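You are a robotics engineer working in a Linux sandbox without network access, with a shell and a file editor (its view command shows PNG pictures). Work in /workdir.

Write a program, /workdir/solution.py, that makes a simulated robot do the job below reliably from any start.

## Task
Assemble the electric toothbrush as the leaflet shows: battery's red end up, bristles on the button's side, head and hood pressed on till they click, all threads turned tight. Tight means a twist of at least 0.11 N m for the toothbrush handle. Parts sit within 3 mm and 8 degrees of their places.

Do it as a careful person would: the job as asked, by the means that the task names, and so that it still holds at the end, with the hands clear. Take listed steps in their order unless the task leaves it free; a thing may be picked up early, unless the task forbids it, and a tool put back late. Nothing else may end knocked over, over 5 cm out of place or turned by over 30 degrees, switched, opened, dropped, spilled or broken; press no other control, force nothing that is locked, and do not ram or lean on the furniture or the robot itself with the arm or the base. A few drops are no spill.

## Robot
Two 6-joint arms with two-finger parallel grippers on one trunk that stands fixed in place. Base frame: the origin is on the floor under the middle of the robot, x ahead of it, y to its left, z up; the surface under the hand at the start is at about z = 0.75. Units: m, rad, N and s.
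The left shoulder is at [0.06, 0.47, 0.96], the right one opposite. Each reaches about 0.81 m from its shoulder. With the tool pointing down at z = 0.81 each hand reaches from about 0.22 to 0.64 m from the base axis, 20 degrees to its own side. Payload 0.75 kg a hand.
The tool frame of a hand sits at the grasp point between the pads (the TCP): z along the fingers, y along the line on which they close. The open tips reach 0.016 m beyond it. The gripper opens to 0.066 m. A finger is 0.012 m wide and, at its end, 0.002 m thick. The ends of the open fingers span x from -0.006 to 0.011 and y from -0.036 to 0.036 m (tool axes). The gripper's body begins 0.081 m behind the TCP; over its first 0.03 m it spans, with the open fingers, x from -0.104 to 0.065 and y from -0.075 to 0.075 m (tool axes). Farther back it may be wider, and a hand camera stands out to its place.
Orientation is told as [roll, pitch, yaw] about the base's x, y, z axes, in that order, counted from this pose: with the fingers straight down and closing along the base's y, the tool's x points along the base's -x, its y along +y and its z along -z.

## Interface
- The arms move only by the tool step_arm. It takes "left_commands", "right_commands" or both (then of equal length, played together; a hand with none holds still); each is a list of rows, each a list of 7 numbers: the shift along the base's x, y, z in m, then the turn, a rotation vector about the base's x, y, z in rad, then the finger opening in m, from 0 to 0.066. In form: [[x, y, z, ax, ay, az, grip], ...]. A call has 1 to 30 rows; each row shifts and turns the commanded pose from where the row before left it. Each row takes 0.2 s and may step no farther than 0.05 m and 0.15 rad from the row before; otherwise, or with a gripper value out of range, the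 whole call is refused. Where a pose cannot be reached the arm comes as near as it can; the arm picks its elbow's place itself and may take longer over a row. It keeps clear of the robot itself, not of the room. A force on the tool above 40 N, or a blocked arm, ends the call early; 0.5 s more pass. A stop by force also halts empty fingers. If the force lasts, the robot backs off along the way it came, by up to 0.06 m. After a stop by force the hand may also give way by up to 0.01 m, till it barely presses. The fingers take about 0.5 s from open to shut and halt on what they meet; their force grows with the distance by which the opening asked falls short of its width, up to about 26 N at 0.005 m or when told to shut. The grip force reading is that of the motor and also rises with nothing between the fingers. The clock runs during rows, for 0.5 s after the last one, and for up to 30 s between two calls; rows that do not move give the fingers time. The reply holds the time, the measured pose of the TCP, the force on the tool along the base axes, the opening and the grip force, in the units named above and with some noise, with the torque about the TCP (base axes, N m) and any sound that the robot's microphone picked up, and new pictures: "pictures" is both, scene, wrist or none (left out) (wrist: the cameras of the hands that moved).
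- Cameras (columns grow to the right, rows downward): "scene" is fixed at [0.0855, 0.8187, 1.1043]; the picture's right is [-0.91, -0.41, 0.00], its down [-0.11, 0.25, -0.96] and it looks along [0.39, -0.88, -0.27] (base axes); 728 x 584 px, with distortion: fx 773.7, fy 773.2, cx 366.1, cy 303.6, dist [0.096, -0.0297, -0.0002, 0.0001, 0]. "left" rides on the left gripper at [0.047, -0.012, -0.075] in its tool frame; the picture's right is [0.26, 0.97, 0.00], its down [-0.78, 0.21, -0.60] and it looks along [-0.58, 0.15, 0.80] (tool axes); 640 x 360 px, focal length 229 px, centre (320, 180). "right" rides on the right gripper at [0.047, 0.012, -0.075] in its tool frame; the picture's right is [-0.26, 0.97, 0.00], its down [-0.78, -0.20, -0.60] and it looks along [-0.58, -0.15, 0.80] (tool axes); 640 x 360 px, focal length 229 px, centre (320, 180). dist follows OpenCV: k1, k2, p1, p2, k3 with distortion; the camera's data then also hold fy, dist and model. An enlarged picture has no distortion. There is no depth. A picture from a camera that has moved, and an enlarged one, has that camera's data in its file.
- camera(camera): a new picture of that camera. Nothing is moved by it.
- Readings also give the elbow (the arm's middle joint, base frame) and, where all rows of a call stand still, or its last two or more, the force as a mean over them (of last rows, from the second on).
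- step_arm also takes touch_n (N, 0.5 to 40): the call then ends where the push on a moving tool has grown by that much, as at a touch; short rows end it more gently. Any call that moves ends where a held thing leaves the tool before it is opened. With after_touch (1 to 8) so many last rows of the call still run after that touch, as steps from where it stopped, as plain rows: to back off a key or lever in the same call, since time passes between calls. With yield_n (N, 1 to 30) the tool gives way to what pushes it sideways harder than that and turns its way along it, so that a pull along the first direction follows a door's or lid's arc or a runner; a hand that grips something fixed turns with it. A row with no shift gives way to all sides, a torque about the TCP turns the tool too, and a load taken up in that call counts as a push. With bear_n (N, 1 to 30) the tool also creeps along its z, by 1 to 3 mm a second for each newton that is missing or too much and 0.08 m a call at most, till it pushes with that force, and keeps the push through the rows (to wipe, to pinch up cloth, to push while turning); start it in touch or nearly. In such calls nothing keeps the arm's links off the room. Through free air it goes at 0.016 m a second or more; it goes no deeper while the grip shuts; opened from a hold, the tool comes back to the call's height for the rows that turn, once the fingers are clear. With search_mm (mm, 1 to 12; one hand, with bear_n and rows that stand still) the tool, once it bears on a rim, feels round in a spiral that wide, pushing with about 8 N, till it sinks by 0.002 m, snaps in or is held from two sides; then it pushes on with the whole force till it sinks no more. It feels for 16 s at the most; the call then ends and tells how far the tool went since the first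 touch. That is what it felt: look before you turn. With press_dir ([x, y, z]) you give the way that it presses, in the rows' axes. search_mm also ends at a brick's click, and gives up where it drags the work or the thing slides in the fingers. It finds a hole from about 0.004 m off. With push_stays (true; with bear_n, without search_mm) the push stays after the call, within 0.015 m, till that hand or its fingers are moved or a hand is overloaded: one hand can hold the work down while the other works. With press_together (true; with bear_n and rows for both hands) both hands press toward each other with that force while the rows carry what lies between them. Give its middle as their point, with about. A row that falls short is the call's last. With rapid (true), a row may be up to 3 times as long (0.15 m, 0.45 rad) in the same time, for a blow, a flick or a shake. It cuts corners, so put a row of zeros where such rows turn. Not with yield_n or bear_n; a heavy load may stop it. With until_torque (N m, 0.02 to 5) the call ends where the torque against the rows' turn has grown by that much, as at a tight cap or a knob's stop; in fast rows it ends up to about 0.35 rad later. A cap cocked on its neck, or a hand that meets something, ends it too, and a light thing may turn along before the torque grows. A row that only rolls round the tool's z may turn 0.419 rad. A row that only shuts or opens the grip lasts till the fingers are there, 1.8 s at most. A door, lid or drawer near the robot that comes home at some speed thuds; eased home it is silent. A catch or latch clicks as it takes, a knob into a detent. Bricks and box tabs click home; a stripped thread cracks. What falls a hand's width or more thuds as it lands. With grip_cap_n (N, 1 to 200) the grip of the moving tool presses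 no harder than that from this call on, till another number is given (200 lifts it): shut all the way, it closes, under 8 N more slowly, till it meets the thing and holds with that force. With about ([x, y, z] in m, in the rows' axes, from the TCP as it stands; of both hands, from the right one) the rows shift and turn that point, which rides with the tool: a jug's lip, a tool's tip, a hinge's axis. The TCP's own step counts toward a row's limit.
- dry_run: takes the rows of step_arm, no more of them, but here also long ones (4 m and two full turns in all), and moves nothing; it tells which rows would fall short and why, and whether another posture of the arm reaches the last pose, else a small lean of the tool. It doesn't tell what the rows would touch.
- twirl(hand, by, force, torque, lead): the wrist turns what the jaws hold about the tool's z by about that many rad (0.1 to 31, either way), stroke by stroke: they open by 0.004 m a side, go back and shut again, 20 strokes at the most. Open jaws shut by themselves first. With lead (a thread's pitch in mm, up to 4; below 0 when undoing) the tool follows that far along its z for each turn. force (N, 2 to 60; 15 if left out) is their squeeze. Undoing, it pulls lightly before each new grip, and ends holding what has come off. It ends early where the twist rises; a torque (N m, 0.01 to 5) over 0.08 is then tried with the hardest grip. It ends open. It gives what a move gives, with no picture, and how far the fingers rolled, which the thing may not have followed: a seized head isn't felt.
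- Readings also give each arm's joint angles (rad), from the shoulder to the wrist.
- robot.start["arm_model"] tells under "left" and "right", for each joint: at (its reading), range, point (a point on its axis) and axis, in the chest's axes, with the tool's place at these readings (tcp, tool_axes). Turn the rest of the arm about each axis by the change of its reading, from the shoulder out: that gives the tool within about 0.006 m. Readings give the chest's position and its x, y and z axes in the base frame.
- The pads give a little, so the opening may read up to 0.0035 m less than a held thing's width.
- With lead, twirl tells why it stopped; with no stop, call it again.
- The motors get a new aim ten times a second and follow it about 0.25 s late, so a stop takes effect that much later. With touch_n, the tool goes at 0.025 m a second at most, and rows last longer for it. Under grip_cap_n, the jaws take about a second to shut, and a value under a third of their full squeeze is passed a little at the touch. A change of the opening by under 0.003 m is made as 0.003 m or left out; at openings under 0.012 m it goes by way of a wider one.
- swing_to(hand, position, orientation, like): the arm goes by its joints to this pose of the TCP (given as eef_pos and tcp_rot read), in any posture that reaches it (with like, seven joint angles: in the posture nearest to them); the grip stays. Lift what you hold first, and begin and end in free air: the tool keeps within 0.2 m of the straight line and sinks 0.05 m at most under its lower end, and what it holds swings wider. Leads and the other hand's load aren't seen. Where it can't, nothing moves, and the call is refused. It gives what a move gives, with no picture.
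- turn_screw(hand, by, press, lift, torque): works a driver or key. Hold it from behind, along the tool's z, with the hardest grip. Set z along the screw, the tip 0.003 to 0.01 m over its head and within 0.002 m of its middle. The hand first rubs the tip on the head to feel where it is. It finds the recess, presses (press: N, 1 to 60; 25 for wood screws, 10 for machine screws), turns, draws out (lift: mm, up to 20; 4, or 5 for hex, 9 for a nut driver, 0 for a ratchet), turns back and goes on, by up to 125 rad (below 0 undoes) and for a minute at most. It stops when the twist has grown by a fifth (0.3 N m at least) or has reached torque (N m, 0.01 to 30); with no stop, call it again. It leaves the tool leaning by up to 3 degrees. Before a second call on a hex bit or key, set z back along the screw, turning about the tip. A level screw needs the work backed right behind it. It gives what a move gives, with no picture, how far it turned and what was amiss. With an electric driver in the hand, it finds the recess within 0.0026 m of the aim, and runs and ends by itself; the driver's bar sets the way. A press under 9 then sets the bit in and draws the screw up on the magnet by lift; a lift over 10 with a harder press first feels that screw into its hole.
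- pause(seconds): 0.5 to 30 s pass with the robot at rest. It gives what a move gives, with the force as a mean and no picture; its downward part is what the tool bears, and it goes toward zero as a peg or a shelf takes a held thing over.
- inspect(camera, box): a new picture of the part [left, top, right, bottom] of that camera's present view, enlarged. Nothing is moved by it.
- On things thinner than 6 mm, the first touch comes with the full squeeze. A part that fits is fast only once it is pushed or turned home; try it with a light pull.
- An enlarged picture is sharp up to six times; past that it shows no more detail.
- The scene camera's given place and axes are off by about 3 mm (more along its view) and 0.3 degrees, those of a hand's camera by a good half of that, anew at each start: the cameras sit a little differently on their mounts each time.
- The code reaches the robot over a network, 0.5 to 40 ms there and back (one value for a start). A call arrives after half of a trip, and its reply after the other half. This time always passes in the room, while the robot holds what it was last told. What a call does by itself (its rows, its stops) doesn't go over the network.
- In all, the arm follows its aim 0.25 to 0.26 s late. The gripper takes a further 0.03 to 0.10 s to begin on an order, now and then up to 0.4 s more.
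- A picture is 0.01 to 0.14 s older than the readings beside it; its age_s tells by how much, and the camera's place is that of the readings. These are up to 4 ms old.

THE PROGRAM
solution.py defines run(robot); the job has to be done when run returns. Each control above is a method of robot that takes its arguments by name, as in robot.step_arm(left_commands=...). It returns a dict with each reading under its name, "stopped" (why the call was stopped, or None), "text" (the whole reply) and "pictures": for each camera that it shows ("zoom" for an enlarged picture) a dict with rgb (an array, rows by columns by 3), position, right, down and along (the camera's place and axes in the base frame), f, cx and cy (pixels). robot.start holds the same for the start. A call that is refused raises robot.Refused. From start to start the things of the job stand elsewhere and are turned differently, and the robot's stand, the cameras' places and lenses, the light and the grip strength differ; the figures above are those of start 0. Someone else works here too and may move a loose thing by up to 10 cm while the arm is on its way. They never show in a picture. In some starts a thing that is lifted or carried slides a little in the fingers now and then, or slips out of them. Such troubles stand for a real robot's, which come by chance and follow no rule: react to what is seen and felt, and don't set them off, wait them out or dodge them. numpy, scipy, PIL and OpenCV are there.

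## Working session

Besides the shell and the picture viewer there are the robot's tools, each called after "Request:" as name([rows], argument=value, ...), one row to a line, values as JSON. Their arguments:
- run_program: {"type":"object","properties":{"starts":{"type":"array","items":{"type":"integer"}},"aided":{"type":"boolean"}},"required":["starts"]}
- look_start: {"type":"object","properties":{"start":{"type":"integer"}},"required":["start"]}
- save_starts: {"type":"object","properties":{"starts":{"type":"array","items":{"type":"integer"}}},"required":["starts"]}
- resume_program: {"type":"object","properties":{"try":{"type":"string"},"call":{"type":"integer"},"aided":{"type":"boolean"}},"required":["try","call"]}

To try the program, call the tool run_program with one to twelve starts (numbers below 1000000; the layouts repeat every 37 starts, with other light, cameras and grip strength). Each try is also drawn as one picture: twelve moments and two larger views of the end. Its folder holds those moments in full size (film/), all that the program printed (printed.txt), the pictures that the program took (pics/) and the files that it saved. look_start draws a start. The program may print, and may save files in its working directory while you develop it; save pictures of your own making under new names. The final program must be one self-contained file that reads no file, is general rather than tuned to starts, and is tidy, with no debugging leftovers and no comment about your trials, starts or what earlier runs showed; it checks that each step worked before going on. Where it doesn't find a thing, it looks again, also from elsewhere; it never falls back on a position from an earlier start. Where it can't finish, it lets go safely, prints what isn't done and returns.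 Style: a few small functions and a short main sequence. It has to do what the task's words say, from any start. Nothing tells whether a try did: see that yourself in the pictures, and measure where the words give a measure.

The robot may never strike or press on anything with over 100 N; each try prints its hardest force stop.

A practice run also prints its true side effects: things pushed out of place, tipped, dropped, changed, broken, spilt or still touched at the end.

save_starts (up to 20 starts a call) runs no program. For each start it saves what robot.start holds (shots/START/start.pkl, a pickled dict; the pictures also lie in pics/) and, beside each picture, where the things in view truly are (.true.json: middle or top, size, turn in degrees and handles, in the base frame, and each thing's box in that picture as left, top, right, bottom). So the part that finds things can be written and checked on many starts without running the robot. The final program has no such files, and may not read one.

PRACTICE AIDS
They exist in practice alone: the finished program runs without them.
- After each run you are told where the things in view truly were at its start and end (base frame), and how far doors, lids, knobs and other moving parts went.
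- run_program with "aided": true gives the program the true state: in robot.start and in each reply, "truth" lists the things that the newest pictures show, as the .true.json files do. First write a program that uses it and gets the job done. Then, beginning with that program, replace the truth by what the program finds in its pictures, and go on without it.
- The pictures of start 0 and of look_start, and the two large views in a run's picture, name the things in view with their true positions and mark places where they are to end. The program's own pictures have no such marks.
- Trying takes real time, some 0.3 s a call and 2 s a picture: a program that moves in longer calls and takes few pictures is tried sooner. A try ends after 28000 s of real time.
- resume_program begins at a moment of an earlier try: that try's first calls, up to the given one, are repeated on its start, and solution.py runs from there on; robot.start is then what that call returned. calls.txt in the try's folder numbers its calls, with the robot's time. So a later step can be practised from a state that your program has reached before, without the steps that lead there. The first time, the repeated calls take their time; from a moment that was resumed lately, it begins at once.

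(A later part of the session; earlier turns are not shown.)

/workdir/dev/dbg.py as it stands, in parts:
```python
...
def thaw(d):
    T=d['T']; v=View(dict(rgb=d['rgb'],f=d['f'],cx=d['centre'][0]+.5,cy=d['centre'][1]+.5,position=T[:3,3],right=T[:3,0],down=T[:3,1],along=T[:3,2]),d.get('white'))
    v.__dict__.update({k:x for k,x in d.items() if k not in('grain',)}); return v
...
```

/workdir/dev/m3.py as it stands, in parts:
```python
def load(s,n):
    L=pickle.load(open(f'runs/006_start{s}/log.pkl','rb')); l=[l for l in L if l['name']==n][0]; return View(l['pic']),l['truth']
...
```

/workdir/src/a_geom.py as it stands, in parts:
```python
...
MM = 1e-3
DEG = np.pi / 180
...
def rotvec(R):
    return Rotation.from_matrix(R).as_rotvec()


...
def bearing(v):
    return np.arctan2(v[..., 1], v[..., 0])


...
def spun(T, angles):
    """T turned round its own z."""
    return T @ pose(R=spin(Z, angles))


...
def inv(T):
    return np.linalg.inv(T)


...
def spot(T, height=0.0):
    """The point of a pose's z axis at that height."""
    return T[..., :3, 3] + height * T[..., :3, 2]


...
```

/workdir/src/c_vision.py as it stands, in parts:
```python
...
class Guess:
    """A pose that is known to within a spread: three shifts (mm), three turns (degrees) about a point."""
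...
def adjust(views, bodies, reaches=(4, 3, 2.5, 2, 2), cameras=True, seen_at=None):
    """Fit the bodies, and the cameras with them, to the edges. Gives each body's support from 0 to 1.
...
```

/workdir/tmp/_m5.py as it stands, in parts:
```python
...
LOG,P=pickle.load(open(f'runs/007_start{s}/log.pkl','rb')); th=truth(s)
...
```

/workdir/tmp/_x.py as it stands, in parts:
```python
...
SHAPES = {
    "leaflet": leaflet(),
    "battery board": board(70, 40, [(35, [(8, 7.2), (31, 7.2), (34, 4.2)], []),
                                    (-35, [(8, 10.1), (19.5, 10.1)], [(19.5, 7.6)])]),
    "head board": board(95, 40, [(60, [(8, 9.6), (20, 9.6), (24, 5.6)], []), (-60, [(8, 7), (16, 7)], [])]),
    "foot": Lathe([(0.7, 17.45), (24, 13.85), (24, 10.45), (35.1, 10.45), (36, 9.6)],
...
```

```bash
cd /workdir; cat src/m_main.py dev/dbg.py dev/f1.py dev/f2.py dev/b.sh dev/l.sh dev/show.sh dev/x.sh dev/p.sh dev/t3.py dev/t4.py dev/ed.py
```

```text
# ------------------------------------------------------------------- the job

def withdraw(bench, arm):
    """Get a hand away from things after a mishap; it keeps a part that it still holds."""
    name = arm.load
    if name:
        arm.fingers(0)
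        down = "foot" in bench.at and (on_toothbrush(bench, arm.T @ arm.hold) or np.inf) < PARTS[name].stops[-1] + 2.7
        if grips_it(arm, name) and not down:
            return rise(arm, np.clip(bench.shapes["foot"].height + 25 * MM - tip_height(arm) * MM, MM, 0.12))
        bench.at[name] = arm.T @ arm.hold
    if name or bench.clearance(arm, arm.q, arm.gap) < 20 * MM:
        let_go(arm, 16)


def look_on_toothbrush(bench, name):
    """See whether a part has stayed on the toothbrush."""
    arm = max(bench.free_arms(), key=lambda arm: arm.clicked)
    T = bench.at[name] = bench.at["foot"] @ lift(PARTS[name].seat)
    bench.watch(arm, joint_region(bench, name, T), 0.18, 0.28, lambda d: -2 * unit(d)[:, 2], ["foot", name])
    stand_by(bench, arm, name, T)
    try:
        accept(bench, arm, name)
    except Mishap:
        del bench.at[name]


def take_stock(bench):
    """Find everything anew."""
    above = [name for name in HOMES if name in bench.at and "foot" in bench.at
             and norm((spot(bench.at[name]) - spot(bench.at["foot"]))[:2]) < 12 * MM]
    views = survey(bench)
    SAVE(bench, views)
    for name in above:
        bench.unexplored = 0.04
        look_on_toothbrush(bench, name)
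    loose = [name for name in SEARCH_ORDER if name not in {**bench.built, **bench.at} and not bench.holder(name)]
    for name in loose:
        score, T = find(bench, name, views, bench.area(5 * MM))[0]
        LOG('find', name, score, at=spot(T, SHAPES[name].height / 2) * 1e3, axis=T[:3, 2])
        if score > 0.15:
            bench.at[name] = T
    bench.unexplored = 0
    for name in loose:
        if not (name in bench.at and examine(bench, name)):
            search(bench, name, views)
    for view in views:
        view.maps.clear()


def recover(bench, keep):
    """Get the hands clear, find everything anew, and put down what is held unless it is to be kept."""
    for arm in bench.arms:
        withdraw(bench, arm)
    take_stock(bench)
    for arm in bench.arms:
        if arm.load not in (None, keep):
            unload(bench, arm)


def persevere(bench, step, *names):
    """Do a step; after a mishap, take stock and try it again. Tells whether it got done."""
    for bench.mishaps in range(7):
        try:
            if bench.mishaps:
                recover(bench, keep=names[0] if names and bench.mishaps % 2 else None)
            step(bench, *names)
            return True
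        except Exception as mishap:
            TRACE(bench, mishap)
            print(f"Mishap: {mishap}")
    return False


def clear_hands(bench):
    for arm in bench.arms:
        if arm.load:
            unload(bench, arm)
    park(bench)


SEARCH_ORDER = ("ring", "battery", "handle", "head", "hood")
STEPS = [("finding the parts", take_stock), ("standing the foot", place_foot),
         ("putting the battery in", fit_part, "battery"), ("putting the handle on", fit_part, "handle"),
         ("screwing the handle tight", screw_tight), ("putting the ring on", fit_part, "ring"),
         ("pressing the head on", fit_part, "head"), ("pressing the hood on", fit_part, "hood")]
import pickle, glob, json, sys, time
np.set_printoptions(precision=3, suppress=True, linewidth=200)
def bright(rgb): return np.clip((rgb[:,:,::-1]/max(np.percentile(rgb,98),20))**.75*255,0,255).astype('uint8').copy()
def overlay(view,items,zoom=1,im=None,r=12):
    im=bright(view.rgb) if im is None else im
    im[view.free==0,0]=90
    if zoom!=1: im=cv2.resize(im,None,fx=zoom,fy=zoom,interpolation=cv2.INTER_CUBIC)
    for shape,T in items:
        _,uv,n,seen=(a[0] for a in trace(view,shape,T[None]))
        if seen.sum()==0: continue
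        miss,clear=view.nearest_edges(uv[seen],n[seen],2.5)
        for p,m,c in zip(uv[seen],miss,clear):
            cv2.circle(im,tuple(np.round(((p+.5)*zoom-.5)*16).astype(int).tolist()),r,(0,255,0) if c>.25 and abs(m)<1.5 else (0,0,255),-1,cv2.LINE_AA,4)
    return im
def tile(ims,cols,path,size=None):
    if size: ims=[cv2.resize(i,None,fx=min(size[0]/i.shape[1],size[1]/i.shape[0]),fy=min(size[0]/i.shape[1],size[1]/i.shape[0]),interpolation=cv2.INTER_AREA) for i in ims]
    H=max(i.shape[0] for i in ims); W=max(i.shape[1] for i in ims)
    ims=[np.pad(i,((0,H-i.shape[0]),(0,W-i.shape[1]),(0,0))) for i in ims]; ims+=[ims[0]*0]*(-len(ims)%cols)
    cv2.imwrite(path,np.vstack([np.hstack(ims[i:i+cols]) for i in range(0,len(ims),cols)]))
NAMES={'toothbrush leaflet':'leaflet','battery board':'battery board','brush head board':'head board','toothbrush foot':'foot','toothbrush battery':'battery','toothbrush handle':'handle','colour ring':'ring','brush head':'head','toothbrush hood':'hood'}
def truth(s):
    th={}
    for c in ('scene','left','right'):
        for t in json.load(open(f'/workdir/shots/{s%37}/pics/000_{c}.true.json'))['things']: 
            if t['name'] in NAMES: th[NAMES[t['name']]]=t
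    return th
def tpose(t): return pose([*t['centre'][:2],t['centre'][2]-t['size'][2]/2],turn(Z*t['yaw']*DEG))
read=lambda r,h: pose(r[h+'_eef_pos'],Rotation.from_euler('xyz',r[h+'_tcp_rot']).as_matrix()@TOOL_DOWN)
def freeze(v): return {k:x for k,x in v.__dict__.items() if k not in('tone','maps','unclaimed')}
def thaw(d):
    T=d['T']; v=View(dict(rgb=d['rgb'],f=d['f'],cx=d['centre'][0]+.5,cy=d['centre'][1]+.5,position=T[:3,3],right=T[:3,0],down=T[:3,1],along=T[:3,2]),d.get('white'))
    v.__dict__.update({k:x for k,x in d.items() if k not in('grain',)}); return v
def grid_near(c,r,s): return grid((c[0]-r,c[0]+r),(c[1]-r,c[1]+r),s)
class Counted:
    def __init__(s,robot): s.r=robot; s.n=0; s.Refused=robot.Refused; s.start=robot.start
    def __getattr__(s,k):
        f=getattr(s.r,k)
        def g(**a):
            s.n+=1; s.last=f(**a); return s.last
        return g
View.__getstate__=freeze
View.__setstate__=lambda s,d: s.__dict__.update(thaw(d).__dict__)
import copyreg, traceback
def _pk(o): return dict(o.__dict__)
def keep(bench,tag):
    r=bench.robot; d=dict(at=bench.at,scene_fix=bench.scene_fix,n=r.n,more={k:v for k,v in bench.__dict__.items() if k not in('robot','arms','shapes','at','scene_fix','fixed','dbg')},
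        arms=[{k:(v if k!='sightings' else [dict(T=x.T,reading=x.reading,q=x.q,certainty=x.certainty,white=getattr(x,'white',150)) for x in v]) for k,v in a.__dict__.items() if k not in('robot','lens','reply')}|{'lens':freeze(a.lens)} for a in bench.arms])
    pickle.dump(d,open(f'keep_{tag}.pkl','wb')); say(f'[{tag} @{r.n} t={time.process_time():.0f} {__import__("resource").getrusage(0).ru_maxrss//1024}MB]')
def restore(robot,path):
    import types
    d=pickle.load(open(path,'rb')); b=Bench.__new__(Bench); b.robot=robot; b.shapes=dict(SHAPES); b.at=d['at']; b.scene_fix=d['scene_fix']; b.unexplored=0; b.mishaps=0; b.arms=[]; b.__dict__.update(d['more']); robot.n=d['n']
    for x in d['arms']:
        a=Arm.__new__(Arm); a.white=160; a.__dict__.update(x); a.robot=robot; a.lens=thaw(x['lens']); a.sightings=[types.SimpleNamespace(**s) for s in x['sightings']]; a.note(robot.start); b.arms.append(a)
    if not hasattr(b,'built'): b.built={'foot':0}
    for a in b.arms: a.__dict__.setdefault('clicked',False); a.__dict__.setdefault('knows_fingers',True)
    if len(b.built)>1: b.note_seat(*list(b.built.items())[-1])
    return b
def guarded(f):
    def run(robot):
        try: f(Counted(robot))
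        except Exception as e: print('EXC',repr(e)[:300],[(t.name,t.lineno) for t in traceback.extract_tb(e.__traceback__)[-5:]])
    return run
def save_views(path,views,extra=None): pickle.dump(([freeze(v) for v in views],extra),open(path,'wb'))
def load_views(path):
    V,x=pickle.load(open(path,'rb')); return [thaw(v) for v in V],x
PICS=[]; QUIET=set()
def LOG(tag,name,view=None,bodies=(),value=None,**kw):
    if view is not None and not isinstance(view,View): view,value=None,view
    f=lambda v: np.round(np.array(v,float),2 if np.abs(v).max()<1.001 else 1).tolist()
    if view is not None:
        n=len(PICS); PICS.append(1)
        im=overlay(view,[(b.shape,b.T) for b in bodies],r=14); cv2.putText(im,f'{n} {tag} {name}',(5,20),0,.7,(0,255,255),2); cv2.imwrite(f'v{n:03d}.jpg',im)
        pickle.dump((freeze(view),[(b.T,b.expected) for b in bodies]),open(f'v{n:03d}.pkl','wb'))
    open('log.txt','a').write(' '.join([str(len(PICS)-1) if view is not None else '-',tag,name]+([str(f(value))] if value is not None else [])+[f'{k}={f(v)}'.replace(' ','') for k,v in kw.items()])+'\n')

_adv=Arm.advance
def _advance(s,T,point,way,*a,**k):
    L=[]; f=s.shift
    def sh(*x,**y):
        f(*x,**y); m=s.miss(T,point)*1e3; L.append(f'{m@way:.1f}/{norm(across(m,way)):.1f}')
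    s.shift=sh
    try: return _adv(s,T,point,way,*a,**k)
    finally: del s.shift; open('log.txt','a').write('   adv '+' '.join(L)+'\n')
Arm.advance=_advance
_act=Arm.act
def _act2(s,control,aim,**k):
    try: return _act(s,control,aim,**k)
    finally:
        x={a:b for a,b in s.reply.items() if not a.startswith(('left','right','chest','time_s','text','pictures','truth','stops so')) and b}
        if x: open('log.txt','a').write(f'   !{s.robot.n} {control} {x}\n')
Arm.act=_act2
def peek(bench,arm,tag,low=0,high=.2):
    st=bench.shapes['foot']; v=bench.picture(arm,place(bench.at['foot'],np.array([(x,y,z) for x in(-.02,.02) for y in(-.02,.02) for z in(low,high)])))
    LOG(tag,'',v,[])
def true_now(bench,*names):
    r=bench.robot.camera(camera='scene'); open('log.txt','a').write('   truth '+str([(NAMES[t['name']],t['centre'],t['yaw'],t['tilt']) for t in r['truth'] if NAMES.get(t['name']) in names])+'\n')

def say(*a): open('log.txt','a').write('   '+' '.join(str(x) for x in a)+'\n')
def which(robot): return min(range(37),key=lambda s: sum(norm(np.array(t['centre'])-truth(s).get(NAMES[t['name']],t)['centre']) for t in robot.start.get('truth',[]) if t['name'] in NAMES and 'board' in t['name'] or 'leaflet' in t['name']))
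def tail(r): return r['text'].split('chest axes')[-1][62:500].replace('\n',' ')
def resume(robot):
    import os
    q=np.r_[tuple(np.delete(robot.start[s+'_joint angles'],2) for s in('left','right'))]; best=[]
    for f in sorted(glob.glob('/workdir/runs/*/keep_*.pkl'),key=os.path.getmtime,reverse=True)[:60]:
        d=pickle.load(open(f,'rb'))
        best.append((np.abs(np.r_[d['arms'][0]['q'],d['arms'][1]['q']]-q).sum()+len(best)*1e-6,f))
    e,f=min(best); print('from',f[14:],round(e,3)); return restore(robot,f)

KEEP=keep
def true_all(bench,tag):
    r=bench.robot.camera(camera='scene')
    if 'truth' in r: say('TRUTH',tag,' '.join(f"{NAMES[t['name']]}{[round(c*1e3) for c in t['centre']]}y{t['yaw']:.0f}t{t['tilt']}".replace(' ','') for t in r['truth'] if NAMES.get(t['name']) in PARTS))

def SAVE(bench,views): save_views(f'views{bench.robot.n}.pkl',views,bench.at)
def TRACE(bench,e):
    say('MISHAP',f'@{bench.robot.n}',repr(e)[:200],' '.join(f'{t.name}:{t.lineno}' for t in traceback.extract_tb(e.__traceback__)[1:][-6:])); true_all(bench,'mishap'); keep(bench,f'm{bench.robot.n}')
    bench.total=getattr(bench,'total',0)+1
    if bench.total>=LIMIT or not isinstance(e,Mishap) and bench.total>=2: raise SystemError('enough')
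LIMIT=5
def steps(bench,first=0,last=99):
    for k,(what,*step) in enumerate(STEPS):
        if first<=k<=last:
            bench.step=k
            if k: keep(bench,f's{k}')
            print(f'{k}@{bench.robot.n}',end=' ')
            if not persevere(bench,*step): print('FAILED',what); break
            true_all(bench,what)
            if k==0: say('AT',{n:(spot(T,SHAPES[n].height/2)*1e3).round().astype(int).tolist() for n,T in bench.at.items() if n in PARTS})
    else: print('DONE')
    keep(bench,'end'); clear_hands(bench)
run=guarded(lambda robot: steps(Bench(robot)))
def main(robot):
    bench=resume(robot); bench.total=0; steps(bench,bench.step)
run=guarded(main)
#!/bin/bash
cd /workdir; cat src/[a-y]_*.py dev/dbg.py "$@" > solution.py; python3 -m pyflakes solution.py 2>/dev/null | grep -v "imported but\|redefinition" | head; python3 -c "import ast;ast.parse(open('solution.py').read())"
#!/bin/bash
# brief log: l.sh run [pattern]
cd /workdir; for d in runs/$1*; do echo "== $d"; grep -v "adv " $d/log.txt | awk '!/joint/ || /change/' | grep -E "${2:-MISHAP|caught|move |grip |stopped|twist|snap|thud|crack}" | cut -c1-${3:-200}; done
#!/bin/bash
# show.sh run cols n1 n2 ... : tile logged views
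cd /workdir; python3 - "$@" <<'EOF2'
import sys,cv2,glob,numpy as np
run=glob.glob('runs/'+sys.argv[1]+'*')[0]; cols=int(sys.argv[2]); ns=[int(a) for a in sys.argv[3:]]
fs=[f'{run}/v{n:03d}.jpg' for n in ns] if ns else sorted(glob.glob(run+'/v*.jpg'))
W=min(1500//cols,728); ims=[cv2.imread(f) for f in fs]; ims=[cv2.resize(i,(W,W*9//16),interpolation=cv2.INTER_AREA) for i in ims]; ims+=[ims[0]*0]*(-len(ims)%cols)
cv2.imwrite('tmp/a.png',np.vstack([np.hstack(ims[i:i+cols]) for i in range(0,len(ims),cols)]))
EOF2
#!/bin/bash
# run a dev script on top of the library
cd /workdir; cat src/[a-y]_*.py dev/dbg.py "$1" > tmp/_x.py; shift; python3 tmp/_x.py "$@"
#!/bin/bash
cd /workdir; cat src/[a-y]_*.py dev/dbg.py "$1" > tmp/_x.py; shift; export OMP_NUM_THREADS=1 OPENBLAS_NUM_THREADS=1
(python3 tmp/_x.py 0 "$@" > tmp/o0 2>&1 & python3 tmp/_x.py 1 "$@" > tmp/o1 2>&1; wait); cat tmp/o0 tmp/o1
class R:
    Refused=KeyError
LOG=lambda *a,**k: None
def tp(n,t,flip):
    if t['tilt']<20: return tpose(t)
    h=SHAPES[n].height; ax=heading((t['yaw']+90+180*flip)*DEG)*np.sin(t['tilt']*DEG)+Z*np.cos(t['tilt']*DEG)
    return along(np.array(t['centre'])-ax*h/2,ax)
for s in range(int(sys.argv[1]),37,2):
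    r=R(); r.start=pickle.load(open(f'shots/{s}/start.pkl','rb')); b=Bench(r); th=truth(s); b.fixed=list(STAND); t0=time.time()
    for a in b.arms: a.q=PARKED
    b.at={n:tp(n,t,0) for n,t in th.items()}; L=b.at['leaflet']; b.at['leaflet']=pose((*L[:2,3],DESK),L[:3,:3])
    out=f'{s:2d}'; site=choose_site(b)
    if site is not None:
        c,arm,hold=choose_grip(b,'foot',efforts(b,'foot',b.at['foot']),efforts(b,'foot',site)); out+=f' foot{c:.1f}->{spot(site)[:2].round(2)}'; b.at['foot']=site
    out+=f" top{min(screwing_effort(a,spot(b.at['foot'])) for a in b.arms):.2f}"
    for n in ('battery','handle','ring','head','hood'):
        if n=='head': b.at['foot']=pose(spot(b.at['foot']),spin(Z,-np.pi/2))
        if n in th:
            put=efforts(b,n,*goal_on_toothbrush(b,n)); out+=' |'
            for flip in range(1+(th[n]['tilt']>20)):
                b.at[n]=tp(n,th[n],flip); take=efforts(b,n,b.at[n]); c,arm,hold=choose_grip(b,n,take,put)
                out+=f' {c:.1f}{arm.side[0]}{np.degrees(np.arctan2(-hold[0,2],-hold[2,2])):.0f}' if c<9 else ' X'
                if c>4: out+=f'({choose_stopover(b,n,take,put)[0]:.1f})' if take.min()<9 else '(NOTAKE)'
            del b.at[n]
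        else: out+=' | -'
        st=b.shapes['foot']; T=lift(24 if n=='handle' else PARTS[n].seat); b.shapes['foot']=Group(getattr(st,'members',[(st,pose())])+[(SHAPES[n],T)],max(st.height,T[2,3]+SHAPES[n].height)/MM,17.45)
    print(out,f'{time.time()-t0:.0f}s',flush=True)
# replay a logged joint fit
LOG=lambda *a,**k: None
b=Bench.__new__(Bench); b.shapes=dict(SHAPES); b.built={'foot':0}; b.note_seat('handle',24)
for n in (51,53,55,62,64,68,70):
    V=[pickle.load(open(f'runs/041_start45/v{k:03d}.pkl','rb')) for k in (n,n+1)]; views=[thaw(v[0]) for v in V]
    for v in views: v.T=v.expected
    (P,Pe),(B,Be)=V[0][1]; t0=time.time()
    part=Guess(Pe,spot(Pe,4.5*MM),(1.5,1.5,1.5,2,2,2),SHAPES['ring']); base=resting(b,'foot',Be,2,.1)
    s=match(views,[part,base]); print(n,s,(spot(part.T)-spot(Pe))*1e3,'old',(spot(P)-spot(Pe))*1e3,round(time.time()-t0,1))
def sub(f,a,b,cnt=1):
    f='/workdir/src/'+f if '/' not in f else f
    s=open(f).read(); assert a in s,(f,a); open(f,'w').write(s.replace(a,b,cnt))
def cut(f,a,b,new):
    f='/workdir/src/'+f if '/' not in f else f
    s=open(f).read(); i=s.index(a); j=s.index(b,i) if b else len(s); open(f,'w').write(s[:i]+new+s[j:])
```

```bash
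cd /workdir; dev/l.sh 042_start48 "." 230 | grep -v "^[0-9]* sight\|landmark\|^- roll" | tail -120
```

```text
   [ring_held @332 t=106 535MB]
48 load ring 0.67 change=[1.2,-0.7,-2.1,0.3,-0.3,0.0]
   [ring_brought @337 t=107 535MB]
50 joint ring [0.66, 0.58] change=[1.4,-0.7,0.4,0.1,-0.0,0.1] off=[4.1,-1.8,161.5] tilt=[-0.43,-0.9] spin=-75.1
52 joint ring [0.66, 0.59] change=[0.36,-0.18,0.83,-0.1,-0.46,0.01] off=[0.3,-0.2,142.3] tilt=[-1.3,0.3] spin=-75.1
54 joint ring [0.62, 0.58] change=[0.49,-0.17,0.41,0.25,-0.4,0.02] off=[0.1,-0.3,121.5] tilt=[-1.6,0.1] spin=-74.9
56 joint ring [0.64, 0.57] change=[0.21,-0.01,-0.36,0.2,0.34,0.01] off=[-0.3,-0.0,110.2] tilt=[-1.6,-0.0] spin=-74.8
58 joint ring [0.74, 0.62] change=[0.31,0.34,-0.09,-0.02,0.09,-0.0] off=[-0.2,-0.0,106.9] tilt=[-0.1,0.01] spin=-0.0
   TRUTH putting the ring on foot[452,189,768]y56t0 ring[452,189,861]y-119t0 handle[452,189,828]y10t0 head[490,34,790]y-75t0 hood[494,-56,770]y30t91
   [s6 @373 t=114 535MB]
- grip head cost=1.2 tilt=20.0 left=1.0 take=0.01
- button  count=0.0 width=0.0 at=0.0 off=-159.2
- button  count=0.0 width=0.0 at=0.0 off=-99.0
- button  count=302.0 width=27.0 at=-90.2 off=50.0
- button  count=0.0 width=0.0 at=0.0 off=-38.2
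- button  count=452.0 width=41.0 at=-80.8 off=0.91
- clasp  miss=[0.45,0.03,0.96] tilt=[0.07,-0.09]
- gap handle gap=23.8 force=23.0
- twist  0.02 F=[-0.9,1.0,-1.2] z=103.3
- button  count=497.0 width=43.0 at=158.4 off=4.0
- grasp head miss=[0.48,-0.37,-0.22] turn=[0.35,0.64,0.12]
- gap head gap=10.8 force=23.0
   [head_held @433 t=119 535MB]
67 load head 0.51 change=[-1.6,1.6,-0.4,-1.5,2.5,0.5]
   [head_brought @439 t=120 535MB]
69 joint head [0.56, 0.62] change=[-0.28,0.36,-0.57,-0.38,-0.48,0.62] off=[-2.5,1.3,164.1] tilt=[1.8,2.1] spin=1.3
- button  count=88.0 width=1.0 at=158.4 off=4.3
- button  count=361.0 width=30.0 at=-193.9 off=-48.5
71 joint head [0.61, 0.62] change=[0.78,-0.39,-0.06,-0.06,0.06,0.51] off=[1.0,-1.6,141.5] tilt=[-0.27,0.1] spin=0.65
- button  count=353.0 width=40.0 at=159.6 off=2.5
- button  count=361.0 width=30.0 at=-193.7 off=-48.5
73 joint head [0.57, 0.63] change=[0.02,0.06,0.01,0.11,0.11,0.05] off=[-0.1,-0.1,125.0] tilt=[-0.6,0.09] spin=0.44
- button  count=477.0 width=40.0 at=158.9 off=2.7
- press head f=6.0 tip=123.5 F=[2.1,-1.1,3.1] gap=10.8 side=[-0.59,0.6]
- press head f=6.0 tip=123.2 F=[2.8,-1.4,5.3] gap=10.8 side=[-0.8,0.8]
- press head f=9.0 tip=121.1 F=[1.9,-1.4,6.6] gap=10.8 side=[-1.7,1.7]
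- press head f=9.0 tip=120.1 F=[1.9,-1.5,8.8] gap=10.8 side=[-1.6,1.1]
- press head f=12.0 tip=119.4 F=[2.4,-0.8,11.2] gap=10.8 side=[-1.7,1.3]
- press head f=15.0 tip=117.9 F=[1.5,-1.2,16.0] gap=10.8 side=[-2.0,1.3]
   !467 step_arm {'heard': 'snap'}
- press head f=15.0 tip=114.3 F=[2.1,-2.0,12.8] gap=10.8 side=[-2.6,2.0]
75 joint head [0.51, 0.64] change=[-0.7,0.4,-0.3,0.5,0.3,2.2] off=[0.0,0.1,114.7] tilt=[0.42,-0.52] spin=2.2
- button  count=487.0 width=42.0 at=158.5 off=4.4
   TRUTH pressing the head on foot[454,187,768]y-65t0 ring[454,187,861]y120t0 handle[454,187,828]y-111t0 head[454,187,897]y-100t1 hood[494,-55,770]y30t91
   [s7 @473 t=127 535MB]
- grip hood cost=2.9 tilt=90.0 left=0.0 take=0.17
- grasp hood miss=[-1.1,-1.2,0.5] turn=[-0.52,0.65,-0.15]
- gap hood gap=22.7 force=22.7
   [hood_held @489 t=130 535MB]
- refused right q=[0.9,0.9,0.9,-0.2,0.7,1.3] to=[1.0,0.8,1.0,-0.3,-0.3,0.3]
77 load hood 0.58 change=[0.5,-1.5,-2.3,0.7,0.5,0.2]
   [hood_brought @500 t=132 535MB]
79 joint hood [0.62, 0.59] change=[0.22,0.63,-0.13,-0.03,0.04,0.01] off=[-1.5,1.3,215.5] tilt=[0.3,-1.5] spin=-104.6
- button  count=0.0 width=0.0 at=0.0 off=127.1
- button  count=426.0 width=41.0 at=157.5 off=-14.4
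81 joint hood [0.64, 0.56] change=[0.4,0.6,1.7,-0.2,-0.1,-0.0] off=[-2.0,1.0,190.0] tilt=[-0.16,0.0] spin=-104.4
- button  count=0.0 width=0.0 at=0.0 off=127.0
- button  count=478.0 width=43.0 at=158.7 off=-13.0
83 joint hood [0.6, 0.6] change=[-0.08,0.36,-0.0,-0.18,0.18,0.0] off=[-4.6,1.2,150.5] tilt=[0.16,0.62] spin=-104.5
- button  count=0.0 width=0.0 at=0.0 off=128.5
- button  count=512.0 width=43.0 at=159.9 off=-11.9
85 joint hood [0.62, 0.64] change=[-0.1,0.16,-0.04,0.24,-0.07,0.0] off=[-0.6,-0.3,122.2] tilt=[-0.24,0.09] spin=-104.8
- button  count=0.0 width=0.0 at=0.0 off=126.1
- button  count=507.0 width=43.0 at=160.1 off=-11.7
87 joint hood [0.52, 0.63] change=[-0.17,0.01,-0.16,0.21,-0.18,-0.0] off=[0.4,0.4,105.1] tilt=[-0.43,-0.1] spin=-104.7
- button  count=0.0 width=0.0 at=0.0 off=125.7
- button  count=511.0 width=43.0 at=160.0 off=-12.0
- caught hood at=104.6
89 joint hood [0.64, 0.58] change=[0.35,0.29,0.54,-0.18,0.11,-0.01] off=[-1.4,1.9,198.7] tilt=[-0.61,0.4] spin=-104.1
- button  count=0.0 width=0.0 at=0.0 off=126.8
- button  count=492.0 width=43.0 at=160.4 off=-11.4
91 joint hood [0.63, 0.57] change=[0.09,0.03,-0.45,-0.02,0.0,-0.0] off=[-2.6,0.0,193.9] tilt=[-0.1,0.03] spin=-104.0
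- button  count=0.0 width=0.0 at=0.0 off=126.5
- button  count=510.0 width=43.0 at=160.8 off=-11.1
93 joint hood [0.65, 0.57] change=[0.2,0.12,0.04,-0.06,-0.05,-0.0] off=[-1.6,0.6,190.5] tilt=[-0.08,-0.39] spin=-104.0
- button  count=0.0 width=0.0 at=0.0 off=126.2
- button  count=503.0 width=43.0 at=160.6 off=-11.3
95 joint hood [0.61, 0.59] change=[-0.21,0.12,-0.06,-0.15,0.19,-0.0] off=[-3.6,0.3,150.4] tilt=[0.14,-0.03] spin=-103.9
- button  count=0.0 width=0.0 at=0.0 off=127.1
- button  count=507.0 width=43.0 at=161.0 off=-10.9
97 joint hood [0.6, 0.6] change=[-0.13,0.25,-0.05,0.16,0.04,0.0] off=[1.2,-0.4,130.5] tilt=[0.11,-0.16] spin=-104.2
- button  count=0.0 width=0.0 at=0.0 off=124.5
- button  count=507.0 width=43.0 at=161.0 off=-11.0
- caught hood at=129.9
99 joint hood [0.64, 0.57] change=[0.08,-0.17,0.25,0.08,-0.08,0.0] off=[2.5,-1.8,197.5] tilt=[-0.2,0.1] spin=-104.3
- button  count=0.0 width=0.0 at=0.0 off=123.3
- button  count=495.0 width=42.0 at=160.7 off=-11.3
101 joint hood [0.63, 0.56] change=[0.15,-0.07,0.04,-0.09,-0.01,-0.0] off=[-2.0,1.2,191.3] tilt=[-0.32,-0.33] spin=-104.4
- button  count=0.0 width=0.0 at=0.0 off=127.2
- button  count=509.0 width=43.0 at=161.3 off=-10.6
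103 joint hood [0.63, 0.53] change=[0.15,0.07,-0.09,0.02,-0.05,-0.0] off=[-2.6,0.1,186.7] tilt=[-0.24,-0.18] spin=-104.5
- button  count=0.0 width=0.0 at=0.0 off=127.1
- button  count=509.0 width=43.0 at=161.3 off=-10.7
- caught hood at=185.9
105 joint hood [0.63, 0.57] change=[0.06,0.03,0.26,0.09,-0.07,-0.0] off=[-3.0,-0.3,199.7] tilt=[-0.54,-0.33] spin=-104.5
- button  count=0.0 width=0.0 at=0.0 off=127.1
- button  count=505.0 width=43.0 at=161.3 off=-10.7
107 joint hood [0.63, 0.55] change=[-0.03,-0.02,-0.19,-0.11,0.11,0.0] off=[-2.8,0.4,188.6] tilt=[-0.24,-0.51] spin=-104.6
- button  count=0.0 width=0.0 at=0.0 off=127.5
- button  count=504.0 width=42.0 at=161.7 off=-10.4
109 joint hood [0.6, 0.56] change=[-0.08,0.12,-0.36,-0.11,0.1,0.0] off=[-4.2,0.7,149.6] tilt=[0.18,0.16] spin=-104.6
- button  count=0.0 width=0.0 at=0.0 off=128.3
- button  count=505.0 width=42.0 at=161.5 off=-10.6
111 joint hood [0.62, 0.62] change=[-0.03,0.13,0.07,0.28,-0.11,0.0] off=[0.5,-0.9,121.1] tilt=[0.01,-0.16] spin=-104.7
- button  count=0.0 width=0.0 at=0.0 off=125.1
- button  count=503.0 width=43.0 at=161.5 off=-10.7
113 joint hood [0.58, 0.65] change=[-0.77,-0.22,-0.38,-0.04,0.14,-0.03] off=[-0.2,-0.2,100.5] tilt=[-0.03,-0.35] spin=-104.9
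- button  count=0.0 width=0.0 at=0.0 off=125.9
- button  count=504.0 width=42.0 at=161.7 off=-10.4
- press hood f=6.0 tip=99.1 F=[5.3,11.5,4.0] gap=22.7 side=[-0.72,-0.84]
- press hood f=9.0 tip=99.0 F=[5.6,9.4,7.6] gap=22.7 side=[-1.0,-1.1]
- press hood f=12.0 tip=98.9 F=[4.5,8.0,10.6] gap=22.7 side=[-0.9,-1.2]
- press hood f=15.0 tip=98.8 F=[1.4,1.3,15.8] gap=22.7 side=[-0.6,-1.3]
   !678 step_arm {'heard': 'snap'}
- press hood f=18.0 tip=97.7 F=[-0.4,-1.8,20.4] gap=22.7 side=[-0.3,-1.6]
115 joint hood [0.59, 0.64] change=[-0.6,0.18,0.08,0.03,0.16,0.01] off=[-0.1,-0.5,99.1] tilt=[0.14,-0.33] spin=0.01
- button  count=0.0 width=0.0 at=0.0 off=122.3
- button  count=503.0 width=43.0 at=162.4 off=-9.6
   TRUTH pressing the hood on foot[455,186,768]y-64t0 ring[455,186,861]y121t0 handle[455,186,828]y-110t0 head[454,186,897]y-100t0 hood[455,186,892]y-139t0
   [end @684 t=166 535MB]
```

```bash
cd /workdir; grep -n "head" runs/042_start48/log.txt | grep -v adv | head -20 | cut -c1-200; dev/show.sh 042_start48 2 66 67 72 73 74 75
```

```text
2:- landmark head board 0.54 at=[493.1,36.0,749.7]
6:- landmark head board 0.61 at=[493.0,34.7,749.6]
12:- find head 0.51 at=[492.8,34.4,789.6] axis=[0.0,-0.0,1.0]
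20:6 sight head 0.65
21:7 examine head [0.66]
26:   TRUTH finding the parts foot[549,203,768]y-86t0 battery[489,377,783]y-85t0 ring[476,92,770]y-75t0 handle[517,310,771]y-172t92 head[491,34,790]y-75t0 hood[494,-56,770]y30t91
27:   AT {'foot': [551, 205, 768], 'ring': [477, 93, 769], 'battery': [490, 379, 783], 'handle': [517, 311, 774], 'head': [492, 36, 789], 'hood': [495, -58, 769]}
42:   TRUTH standing the foot foot[455,186,768]y-120t0 battery[489,377,783]y-85t0 ring[476,92,770]y-75t0 handle[517,310,771]y-172t92 head[491,34,790]y-75t0 hood[494,-56,770]y30t91
64:   TRUTH putting the battery in foot[456,185,768]y-120t0 battery[456,185,781]y-107t0 ring[476,92,770]y-75t0 handle[517,310,771]y-172t92 head[491,34,790]y-75t0 hood[494,-56,770]y30t91
94:   TRUTH putting the handle on foot[457,185,768]y-120t0 ring[476,92,770]y-75t0 handle[457,185,833]y-178t0 head[491,34,790]y-75t0 hood[494,-56,770]y30t91
123:   TRUTH screwing the handle tight foot[451,190,768]y56t0 ring[476,92,770]y-75t0 handle[451,190,828]y10t0 head[491,34,790]y-75t0 hood[494,-56,770]y30t91
148:   TRUTH putting the ring on foot[452,189,768]y56t0 ring[452,189,861]y-119t0 handle[452,189,828]y10t0 head[490,34,790]y-75t0 hood[494,-56,770]y30t91
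150:- grip head cost=1.2 tilt=20.0 left=1.0 take=0.01
170:66 sight head 0.66
173:- grasp head miss=[0.48,-0.37,-0.22] turn=[0.35,0.64,0.12]
174:- gap head gap=10.8 force=23.0
175:   [head_held @433 t=119 535MB]
176:67 load head 0.51 change=[-1.6,1.6,-0.4,-1.5,2.5,0.5]
177:   [head_brought @439 t=120 535MB]
178:68 joint head [0.56, 0.62]
```

View /workdir/tmp/a.png

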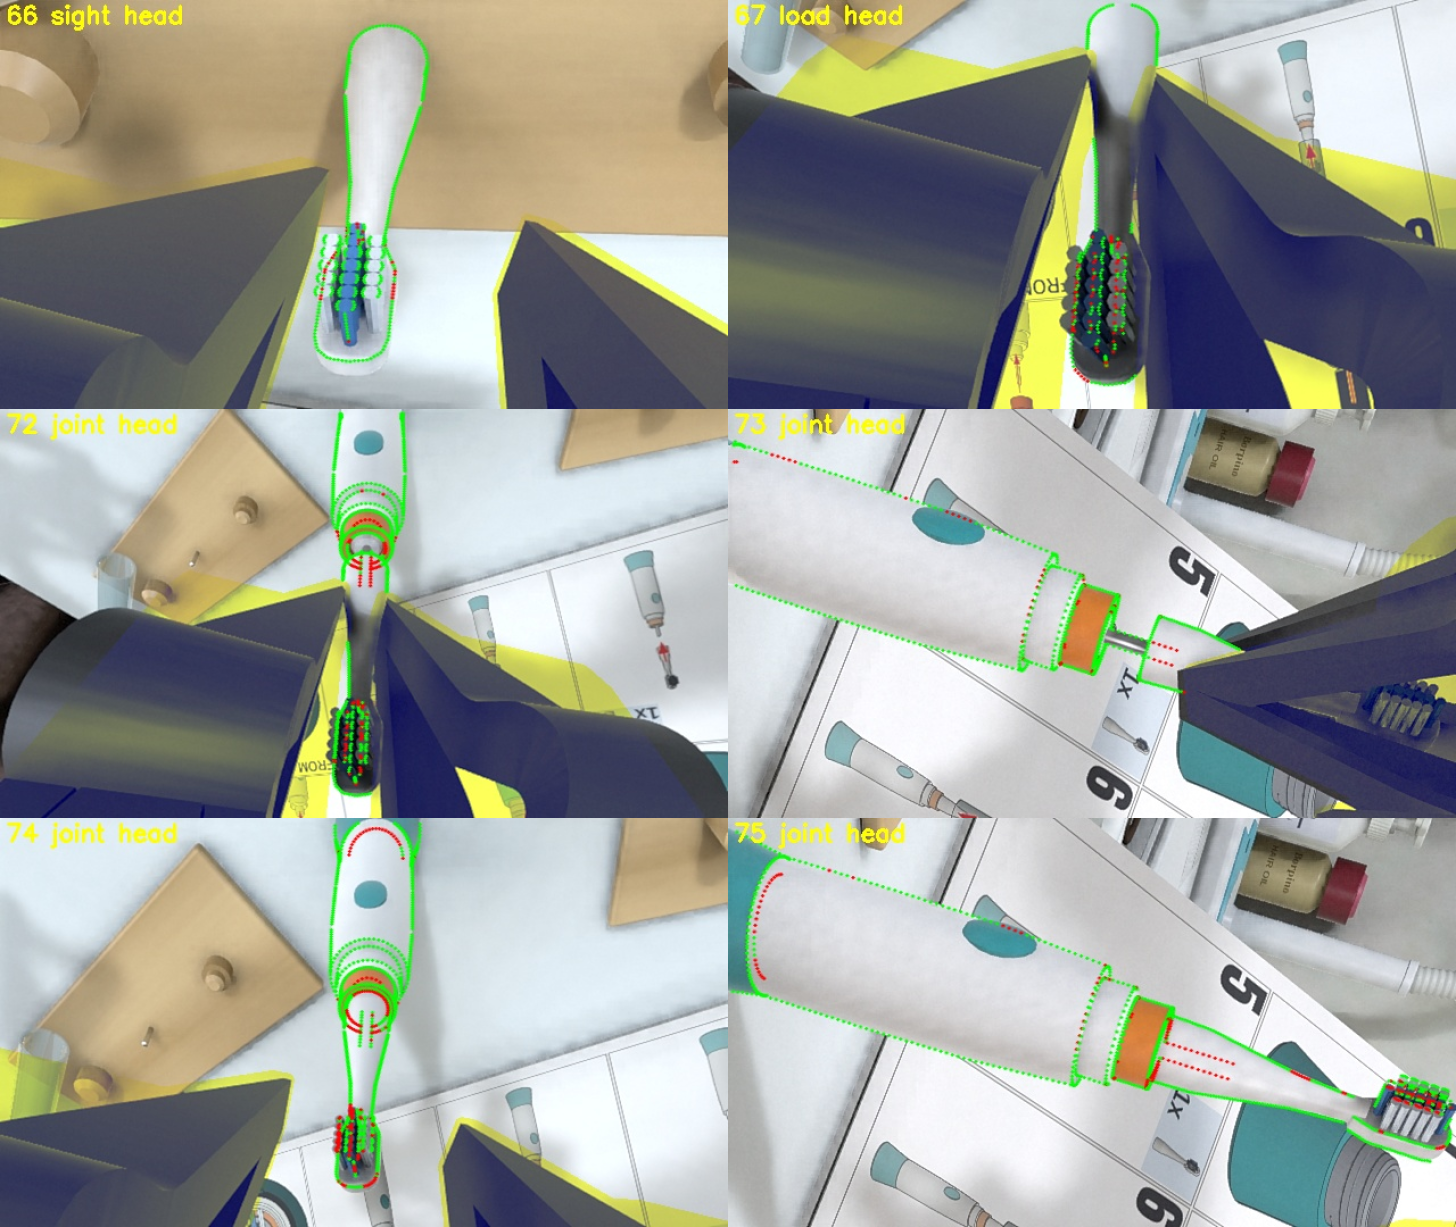

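```bash
cd /workdir; cat > dev/t5.py <<'EOF'
LOG=lambda *a,**k: None
run=sys.argv[1]
for n in map(int,sys.argv[2:]):
    v,B=pickle.load(open(glob.glob(f'runs/{run}*')[0]+f'/v{n:03d}.pkl','rb')); v=thaw(v); P=B[0][0]; out=[]
    for a in range(-30,31,3):
        T=spun(P,a*DEG); body=Guess(T,spot(T,20*MM),(.5,.5,1,1,1,1),SHAPES['head'])
        s,=adjust([v],[body],(5,4,3,2.5,2,2),cameras=False); out.append((round(s,2),round(rotvec((inv(P)@body.T)[:3,:3])[2]/DEG)))
    print(n,'yaw',round(bearing(P[:3,0])/DEG,1),' '.join(f'{b}:{int(a*100)}' for a,b in out))
EOF
dev/x.sh dev/t5.py 042_start48 66 67 68 70 72 74 75; grep -n "head" runs/042_start49/log.txt | grep -v adv | cut -c1-220 | tail -32
```

```text
66 yaw -75.6 -31:49 -27:48 -24:49 -20:54 -19:55 -15:52 -13:49 -9:51 -6:50 -1:65 0:66 1:65 5:49 9:47 12:50 15:51 18:54 20:54 24:51 26:50 29:47
67 yaw -110.9 -30:44 -27:46 -24:45 -21:48 -18:46 -15:45 -11:48 -9:51 -7:46 -2:46 0:47 3:40 6:48 10:50 12:51 15:42 19:42 21:44 24:45 27:45 29:46
68 yaw -110.3 -30:47 -27:54 -24:50 -21:55 -19:52 -15:49 -11:54 -8:56 -6:56 -3:49 0:56 2:52 6:54 10:52 12:69 14:68 19:46 21:49 24:46 26:54 30:56
70 yaw -110.9 -30:45 -27:45 -25:50 -21:55 -19:51 -15:53 -11:56 -10:56 -6:55 -3:52 0:56 4:51 6:56 9:56 12:66 14:56 19:51 21:50 24:50 27:51 29:53
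72 yaw -111.1 -30:50 -27:56 -24:53 -21:56 -18:52 -15:53 -12:56 -9:56 -6:55 -3:51 0:55 4:51 6:56 10:59 12:68 15:52 19:52 21:52 24:50 27:53 30:56
74 yaw -109.4 -30:56 -27:53 -24:56 -22:54 -18:52 -14:53 -12:59 -10:57 -6:51 -3:54 0:52 3:52 8:66 9:69 11:56 15:53 18:52 21:54 25:56 27:57 29:53
75 yaw -109.4 -29:38 -26:41 -23:46 -20:44 -17:47 -15:44 -11:48 -9:49 -6:48 -3:52 0:52 5:54 8:64 9:64 11:56 15:49 19:47 22:49 25:48 28:54 32:49
98:   TRUTH putting the handle on foot[413,34,768]y-84t0 battery[413,33,781]y-10t0 ring[474,-92,770]y-94t0 handle[413,34,833]y123t0 head[469,-152,790]y-94t0 hood[507,-153,770]y-111t90
135:   TRUTH mishap foot[414,33,768]y94t0 battery[414,33,781]y169t0 ring[474,-92,770]y-94t0 handle[414,33,828]y-49t0 head[469,-152,790]y-94t0 hood[507,-153,770]y-111t90
138:- landmark head board 0.57 at=[470.6,-157.4,749.7]
142:- find head 0.48 at=[470.6,-157.4,790.0] axis=[0.0,-0.0,1.0]
146:49 sight head 0.67
147:50 examine head [0.67]
165:   TRUTH screwing the handle tight foot[421,31,768]y163t0 ring[474,-92,770]y-94t0 handle[421,31,828]y19t0 head[469,-152,790]y-94t0 hood[507,-153,770]y-111t90
190:   TRUTH putting the ring on foot[421,31,768]y163t0 ring[422,31,861]y-46t0 handle[421,31,828]y19t0 head[469,-152,790]y-94t0 hood[549,-140,762]y-168t90
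192:- grip head cost=0.93 tilt=20.0 left=0.0 take=0.01
212:78 sight head 0.69
217:- grasp head miss=[0.61,0.79,0.02] turn=[-1.0,0.6,-0.3]
218:- gap head gap=11.0 force=33.5
219:   [head_held @577 t=188 620MB]
220:79 load head 0.63 change=[-0.1,-0.4,-4.3,-0.7,0.3,-0.2]
221:   [head_brought @585 t=189 620MB]
222:80 joint head [0.65, 0.62]
223:81 joint head [0.65, 0.62] change=[0.14,-0.08,0.3,-0.24,-0.04,0.01] off=[2.3,-1.0,158.6] tilt=[0.27,0.99] spin=-0.35
228:82 joint head [0.67, 0.64]
229:83 joint head [0.67, 0.64] change=[0.5,0.5,3.5,0.1,-0.2,-0.0] off=[1.2,0.9,144.7] tilt=[0.62,0.92] spin=0.31
232:84 joint head [0.7, 0.65]
233:85 joint head [0.7, 0.65] change=[-0.06,-0.21,0.11,-0.04,-0.22,0.21] off=[0.2,-0.2,126.3] tilt=[0.39,0.91] spin=0.78
235:- press head f=6.0 tip=120.9 F=[-6.3,-8.1,3.4] gap=11.0 side=[-0.73,-0.78]
236:- press head f=6.0 tip=119.9 F=[4.4,6.5,9.9] gap=11.0 side=[0.03,0.7]
237:- press head f=9.0 tip=118.6 F=[1.6,1.5,10.8] gap=11.0 side=[0.1,1.0]
238:- press head f=9.0 tip=118.5 F=[1.1,2.5,12.1] gap=11.0 side=[-0.0,1.0]
240:- press head f=12.0 tip=114.3 F=[7.1,8.6,14.8] gap=11.0 side=[-0.59,-0.0]
241:86 joint head [0.66, 0.6]
242:87 joint head [0.66, 0.6] change=[0.5,0.26,-0.19,-0.87,0.43,0.01] off=[0.4,-0.1,114.8] tilt=[0.5,0.77] spin=0.01
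244:   TRUTH pressing the head on foot[420,31,768]y105t0 ring[419,30,861]y-104t0 handle[420,31,828]y-38t0 head[419,30,897]y-38t0 hood[549,-140,762]y-168t90
249:   TRUTH mishap foot[420,31,768]y105t0 ring[419,30,861]y-104t0 handle[420,31,828]y-38t0 head[419,30,897]y-38t0 hood[549,-140,762]y-168t90
252:- landmark head board 0.64 at=[472.1,-155.7,749.4]
306:   TRUTH pressing the hood on foot[419,30,768]y105t0 ring[419,30,861]y-104t0 handle[419,30,828]y-39t0 head[419,29,897]y-38t0 hood[419,30,892]y116t0
```

```bash
cd /workdir; awk '/hood_brought/{p=1} p' runs/042_start48/log.txt | grep -v button | awk '!/joint/ || /change/' | cut -c1-210 | sed 's/\[0\.[0-9]*, 0\.[0-9]*\] //' | head -48
```

```text
   [hood_brought @500 t=132 535MB]
79 joint hood change=[0.22,0.63,-0.13,-0.03,0.04,0.01] off=[-1.5,1.3,215.5] tilt=[0.3,-1.5] spin=-104.6
   adv 11.9/0.6 9.0/0.7 7.2/1.0 5.7/1.4 3.1/1.6 -1.0/1.6
   adv 5.4/1.5 0.7/0.9 -0.8/0.3
81 joint hood change=[0.4,0.6,1.7,-0.2,-0.1,-0.0] off=[-2.0,1.0,190.0] tilt=[-0.16,0.0] spin=-104.4
   adv 37.8/0.9 36.1/1.2 32.0/1.8 28.1/1.7 25.3/0.5 20.0/0.9 18.2/0.8 13.0/0.9 8.5/0.9 6.0/0.8 3.5/1.0 0.5/0.5
83 joint hood change=[-0.08,0.36,-0.0,-0.18,0.18,0.0] off=[-4.6,1.2,150.5] tilt=[0.16,0.62] spin=-104.5
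   adv 22.5/1.6 20.1/0.8 16.2/0.7 15.2/0.8 11.8/0.8 9.8/1.3 9.5/1.4 7.7/0.9 5.0/1.1 1.5/0.7 -1.7/0.7
85 joint hood change=[-0.1,0.16,-0.04,0.24,-0.07,0.0] off=[-0.6,-0.3,122.2] tilt=[-0.24,0.09] spin=-104.8
   adv 17.3/1.3 9.9/1.7 7.7/0.7 5.6/1.0 4.3/1.1 5.5/1.6 4.3/1.0
87 joint hood change=[-0.17,0.01,-0.16,0.21,-0.18,-0.0] off=[0.4,0.4,105.1] tilt=[-0.43,-0.1] spin=-104.7
- caught hood at=104.6
89 joint hood change=[0.35,0.29,0.54,-0.18,0.11,-0.01] off=[-1.4,1.9,198.7] tilt=[-0.61,0.4] spin=-104.1
   adv 13.7/1.1 7.8/1.0 4.2/0.9 -0.0/1.0
   adv 8.0/0.8 7.7/0.5 5.3/0.4
91 joint hood change=[0.09,0.03,-0.45,-0.02,0.0,-0.0] off=[-2.6,0.0,193.9] tilt=[-0.1,0.03] spin=-104.0
   adv 11.3/1.9 5.2/1.7 1.9/0.8 1.3/1.0 -0.0/0.3
   adv 7.6/0.7 2.6/0.8 3.5/1.1 2.6/0.8 1.4/0.7
93 joint hood change=[0.2,0.12,0.04,-0.06,-0.05,-0.0] off=[-1.6,0.6,190.5] tilt=[-0.08,-0.39] spin=-104.0
   adv 39.8/1.0 38.3/1.2 36.7/1.4 34.4/1.0 29.7/0.8 24.5/1.1 18.8/1.0 15.2/1.0 13.1/1.1 10.5/1.2 8.8/1.2 4.4/0.3 3.0/0.4 0.4/0.7
95 joint hood change=[-0.21,0.12,-0.06,-0.15,0.19,-0.0] off=[-3.6,0.3,150.4] tilt=[0.14,-0.03] spin=-103.9
   adv 20.2/1.8 17.8/1.6 13.7/0.4 11.2/0.7 8.0/1.1 9.7/1.5 9.1/1.4 6.5/1.1
97 joint hood change=[-0.13,0.25,-0.05,0.16,0.04,0.0] off=[1.2,-0.4,130.5] tilt=[0.11,-0.16] spin=-104.2
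- caught hood at=129.9
99 joint hood change=[0.08,-0.17,0.25,0.08,-0.08,0.0] off=[2.5,-1.8,197.5] tilt=[-0.2,0.1] spin=-104.3
   adv 11.0/0.9 7.2/1.0 1.5/1.1 -0.9/0.8
   adv 5.1/0.4 2.6/0.5 2.2/0.9 3.2/1.1 2.2/1.0
101 joint hood change=[0.15,-0.07,0.04,-0.09,-0.01,-0.0] off=[-2.0,1.2,191.3] tilt=[-0.32,-0.33] spin=-104.4
   adv 39.3/0.3 40.1/0.4 39.6/0.5 36.7/0.6
103 joint hood change=[0.15,0.07,-0.09,0.02,-0.05,-0.0] off=[-2.6,0.1,186.7] tilt=[-0.24,-0.18] spin=-104.5
- caught hood at=185.9
105 joint hood change=[0.06,0.03,0.26,0.09,-0.07,-0.0] off=[-3.0,-0.3,199.7] tilt=[-0.54,-0.33] spin=-104.5
   adv 8.2/1.9 4.3/0.4 3.7/0.4 1.0/0.4 0.0/0.4
   adv 5.8/0.4 2.9/0.4 2.0/0.8 -0.3/0.6
107 joint hood change=[-0.03,-0.02,-0.19,-0.11,0.11,0.0] off=[-2.8,0.4,188.6] tilt=[-0.24,-0.51] spin=-104.6
   adv 35.5/0.6 28.2/0.8 24.9/0.8 20.2/0.8 17.2/0.6 14.3/0.4 13.0/0.8 9.6/0.9 7.4/0.7 5.9/1.0 0.0/1.0
109 joint hood change=[-0.08,0.12,-0.36,-0.11,0.1,0.0] off=[-4.2,0.7,149.6] tilt=[0.18,0.16] spin=-104.6
   adv 23.3/1.3 19.5/1.1 16.5/0.4 12.7/0.3 12.0/0.4 10.8/0.5 10.1/0.4 5.1/0.2 2.4/0.6 -3.0/0.8
111 joint hood change=[-0.03,0.13,0.07,0.28,-0.11,0.0] off=[0.5,-0.9,121.1] tilt=[0.01,-0.16] spin=-104.7
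   adv 15.8/0.8 12.9/1.3 9.7/1.0 7.3/1.6 5.3/1.1 2.6/0.4 1.3/0.3 -0.0/0.3
113 joint hood change=[-0.77,-0.22,-0.38,-0.04,0.14,-0.03] off=[-0.2,-0.2,100.5] tilt=[-0.03,-0.35] spin=-104.9
- press hood f=6.0 tip=99.1 F=[5.3,11.5,4.0] gap=22.7 side=[-0.72,-0.84]
- press hood f=9.0 tip=99.0 F=[5.6,9.4,7.6] gap=22.7 side=[-1.0,-1.1]
- press hood f=12.0 tip=98.9 F=[4.5,8.0,10.6] gap=22.7 side=[-0.9,-1.2]
- press hood f=15.0 tip=98.8 F=[1.4,1.3,15.8] gap=22.7 side=[-0.6,-1.3]
   !678 step_arm {'heard': 'snap'}
- press hood f=18.0 tip=97.7 F=[-0.4,-1.8,20.4] gap=22.7 side=[-0.3,-1.6]
115 joint hood change=[-0.6,0.18,0.08,0.03,0.16,0.01] off=[-0.1,-0.5,99.1] tilt=[0.14,-0.33] spin=0.01
```

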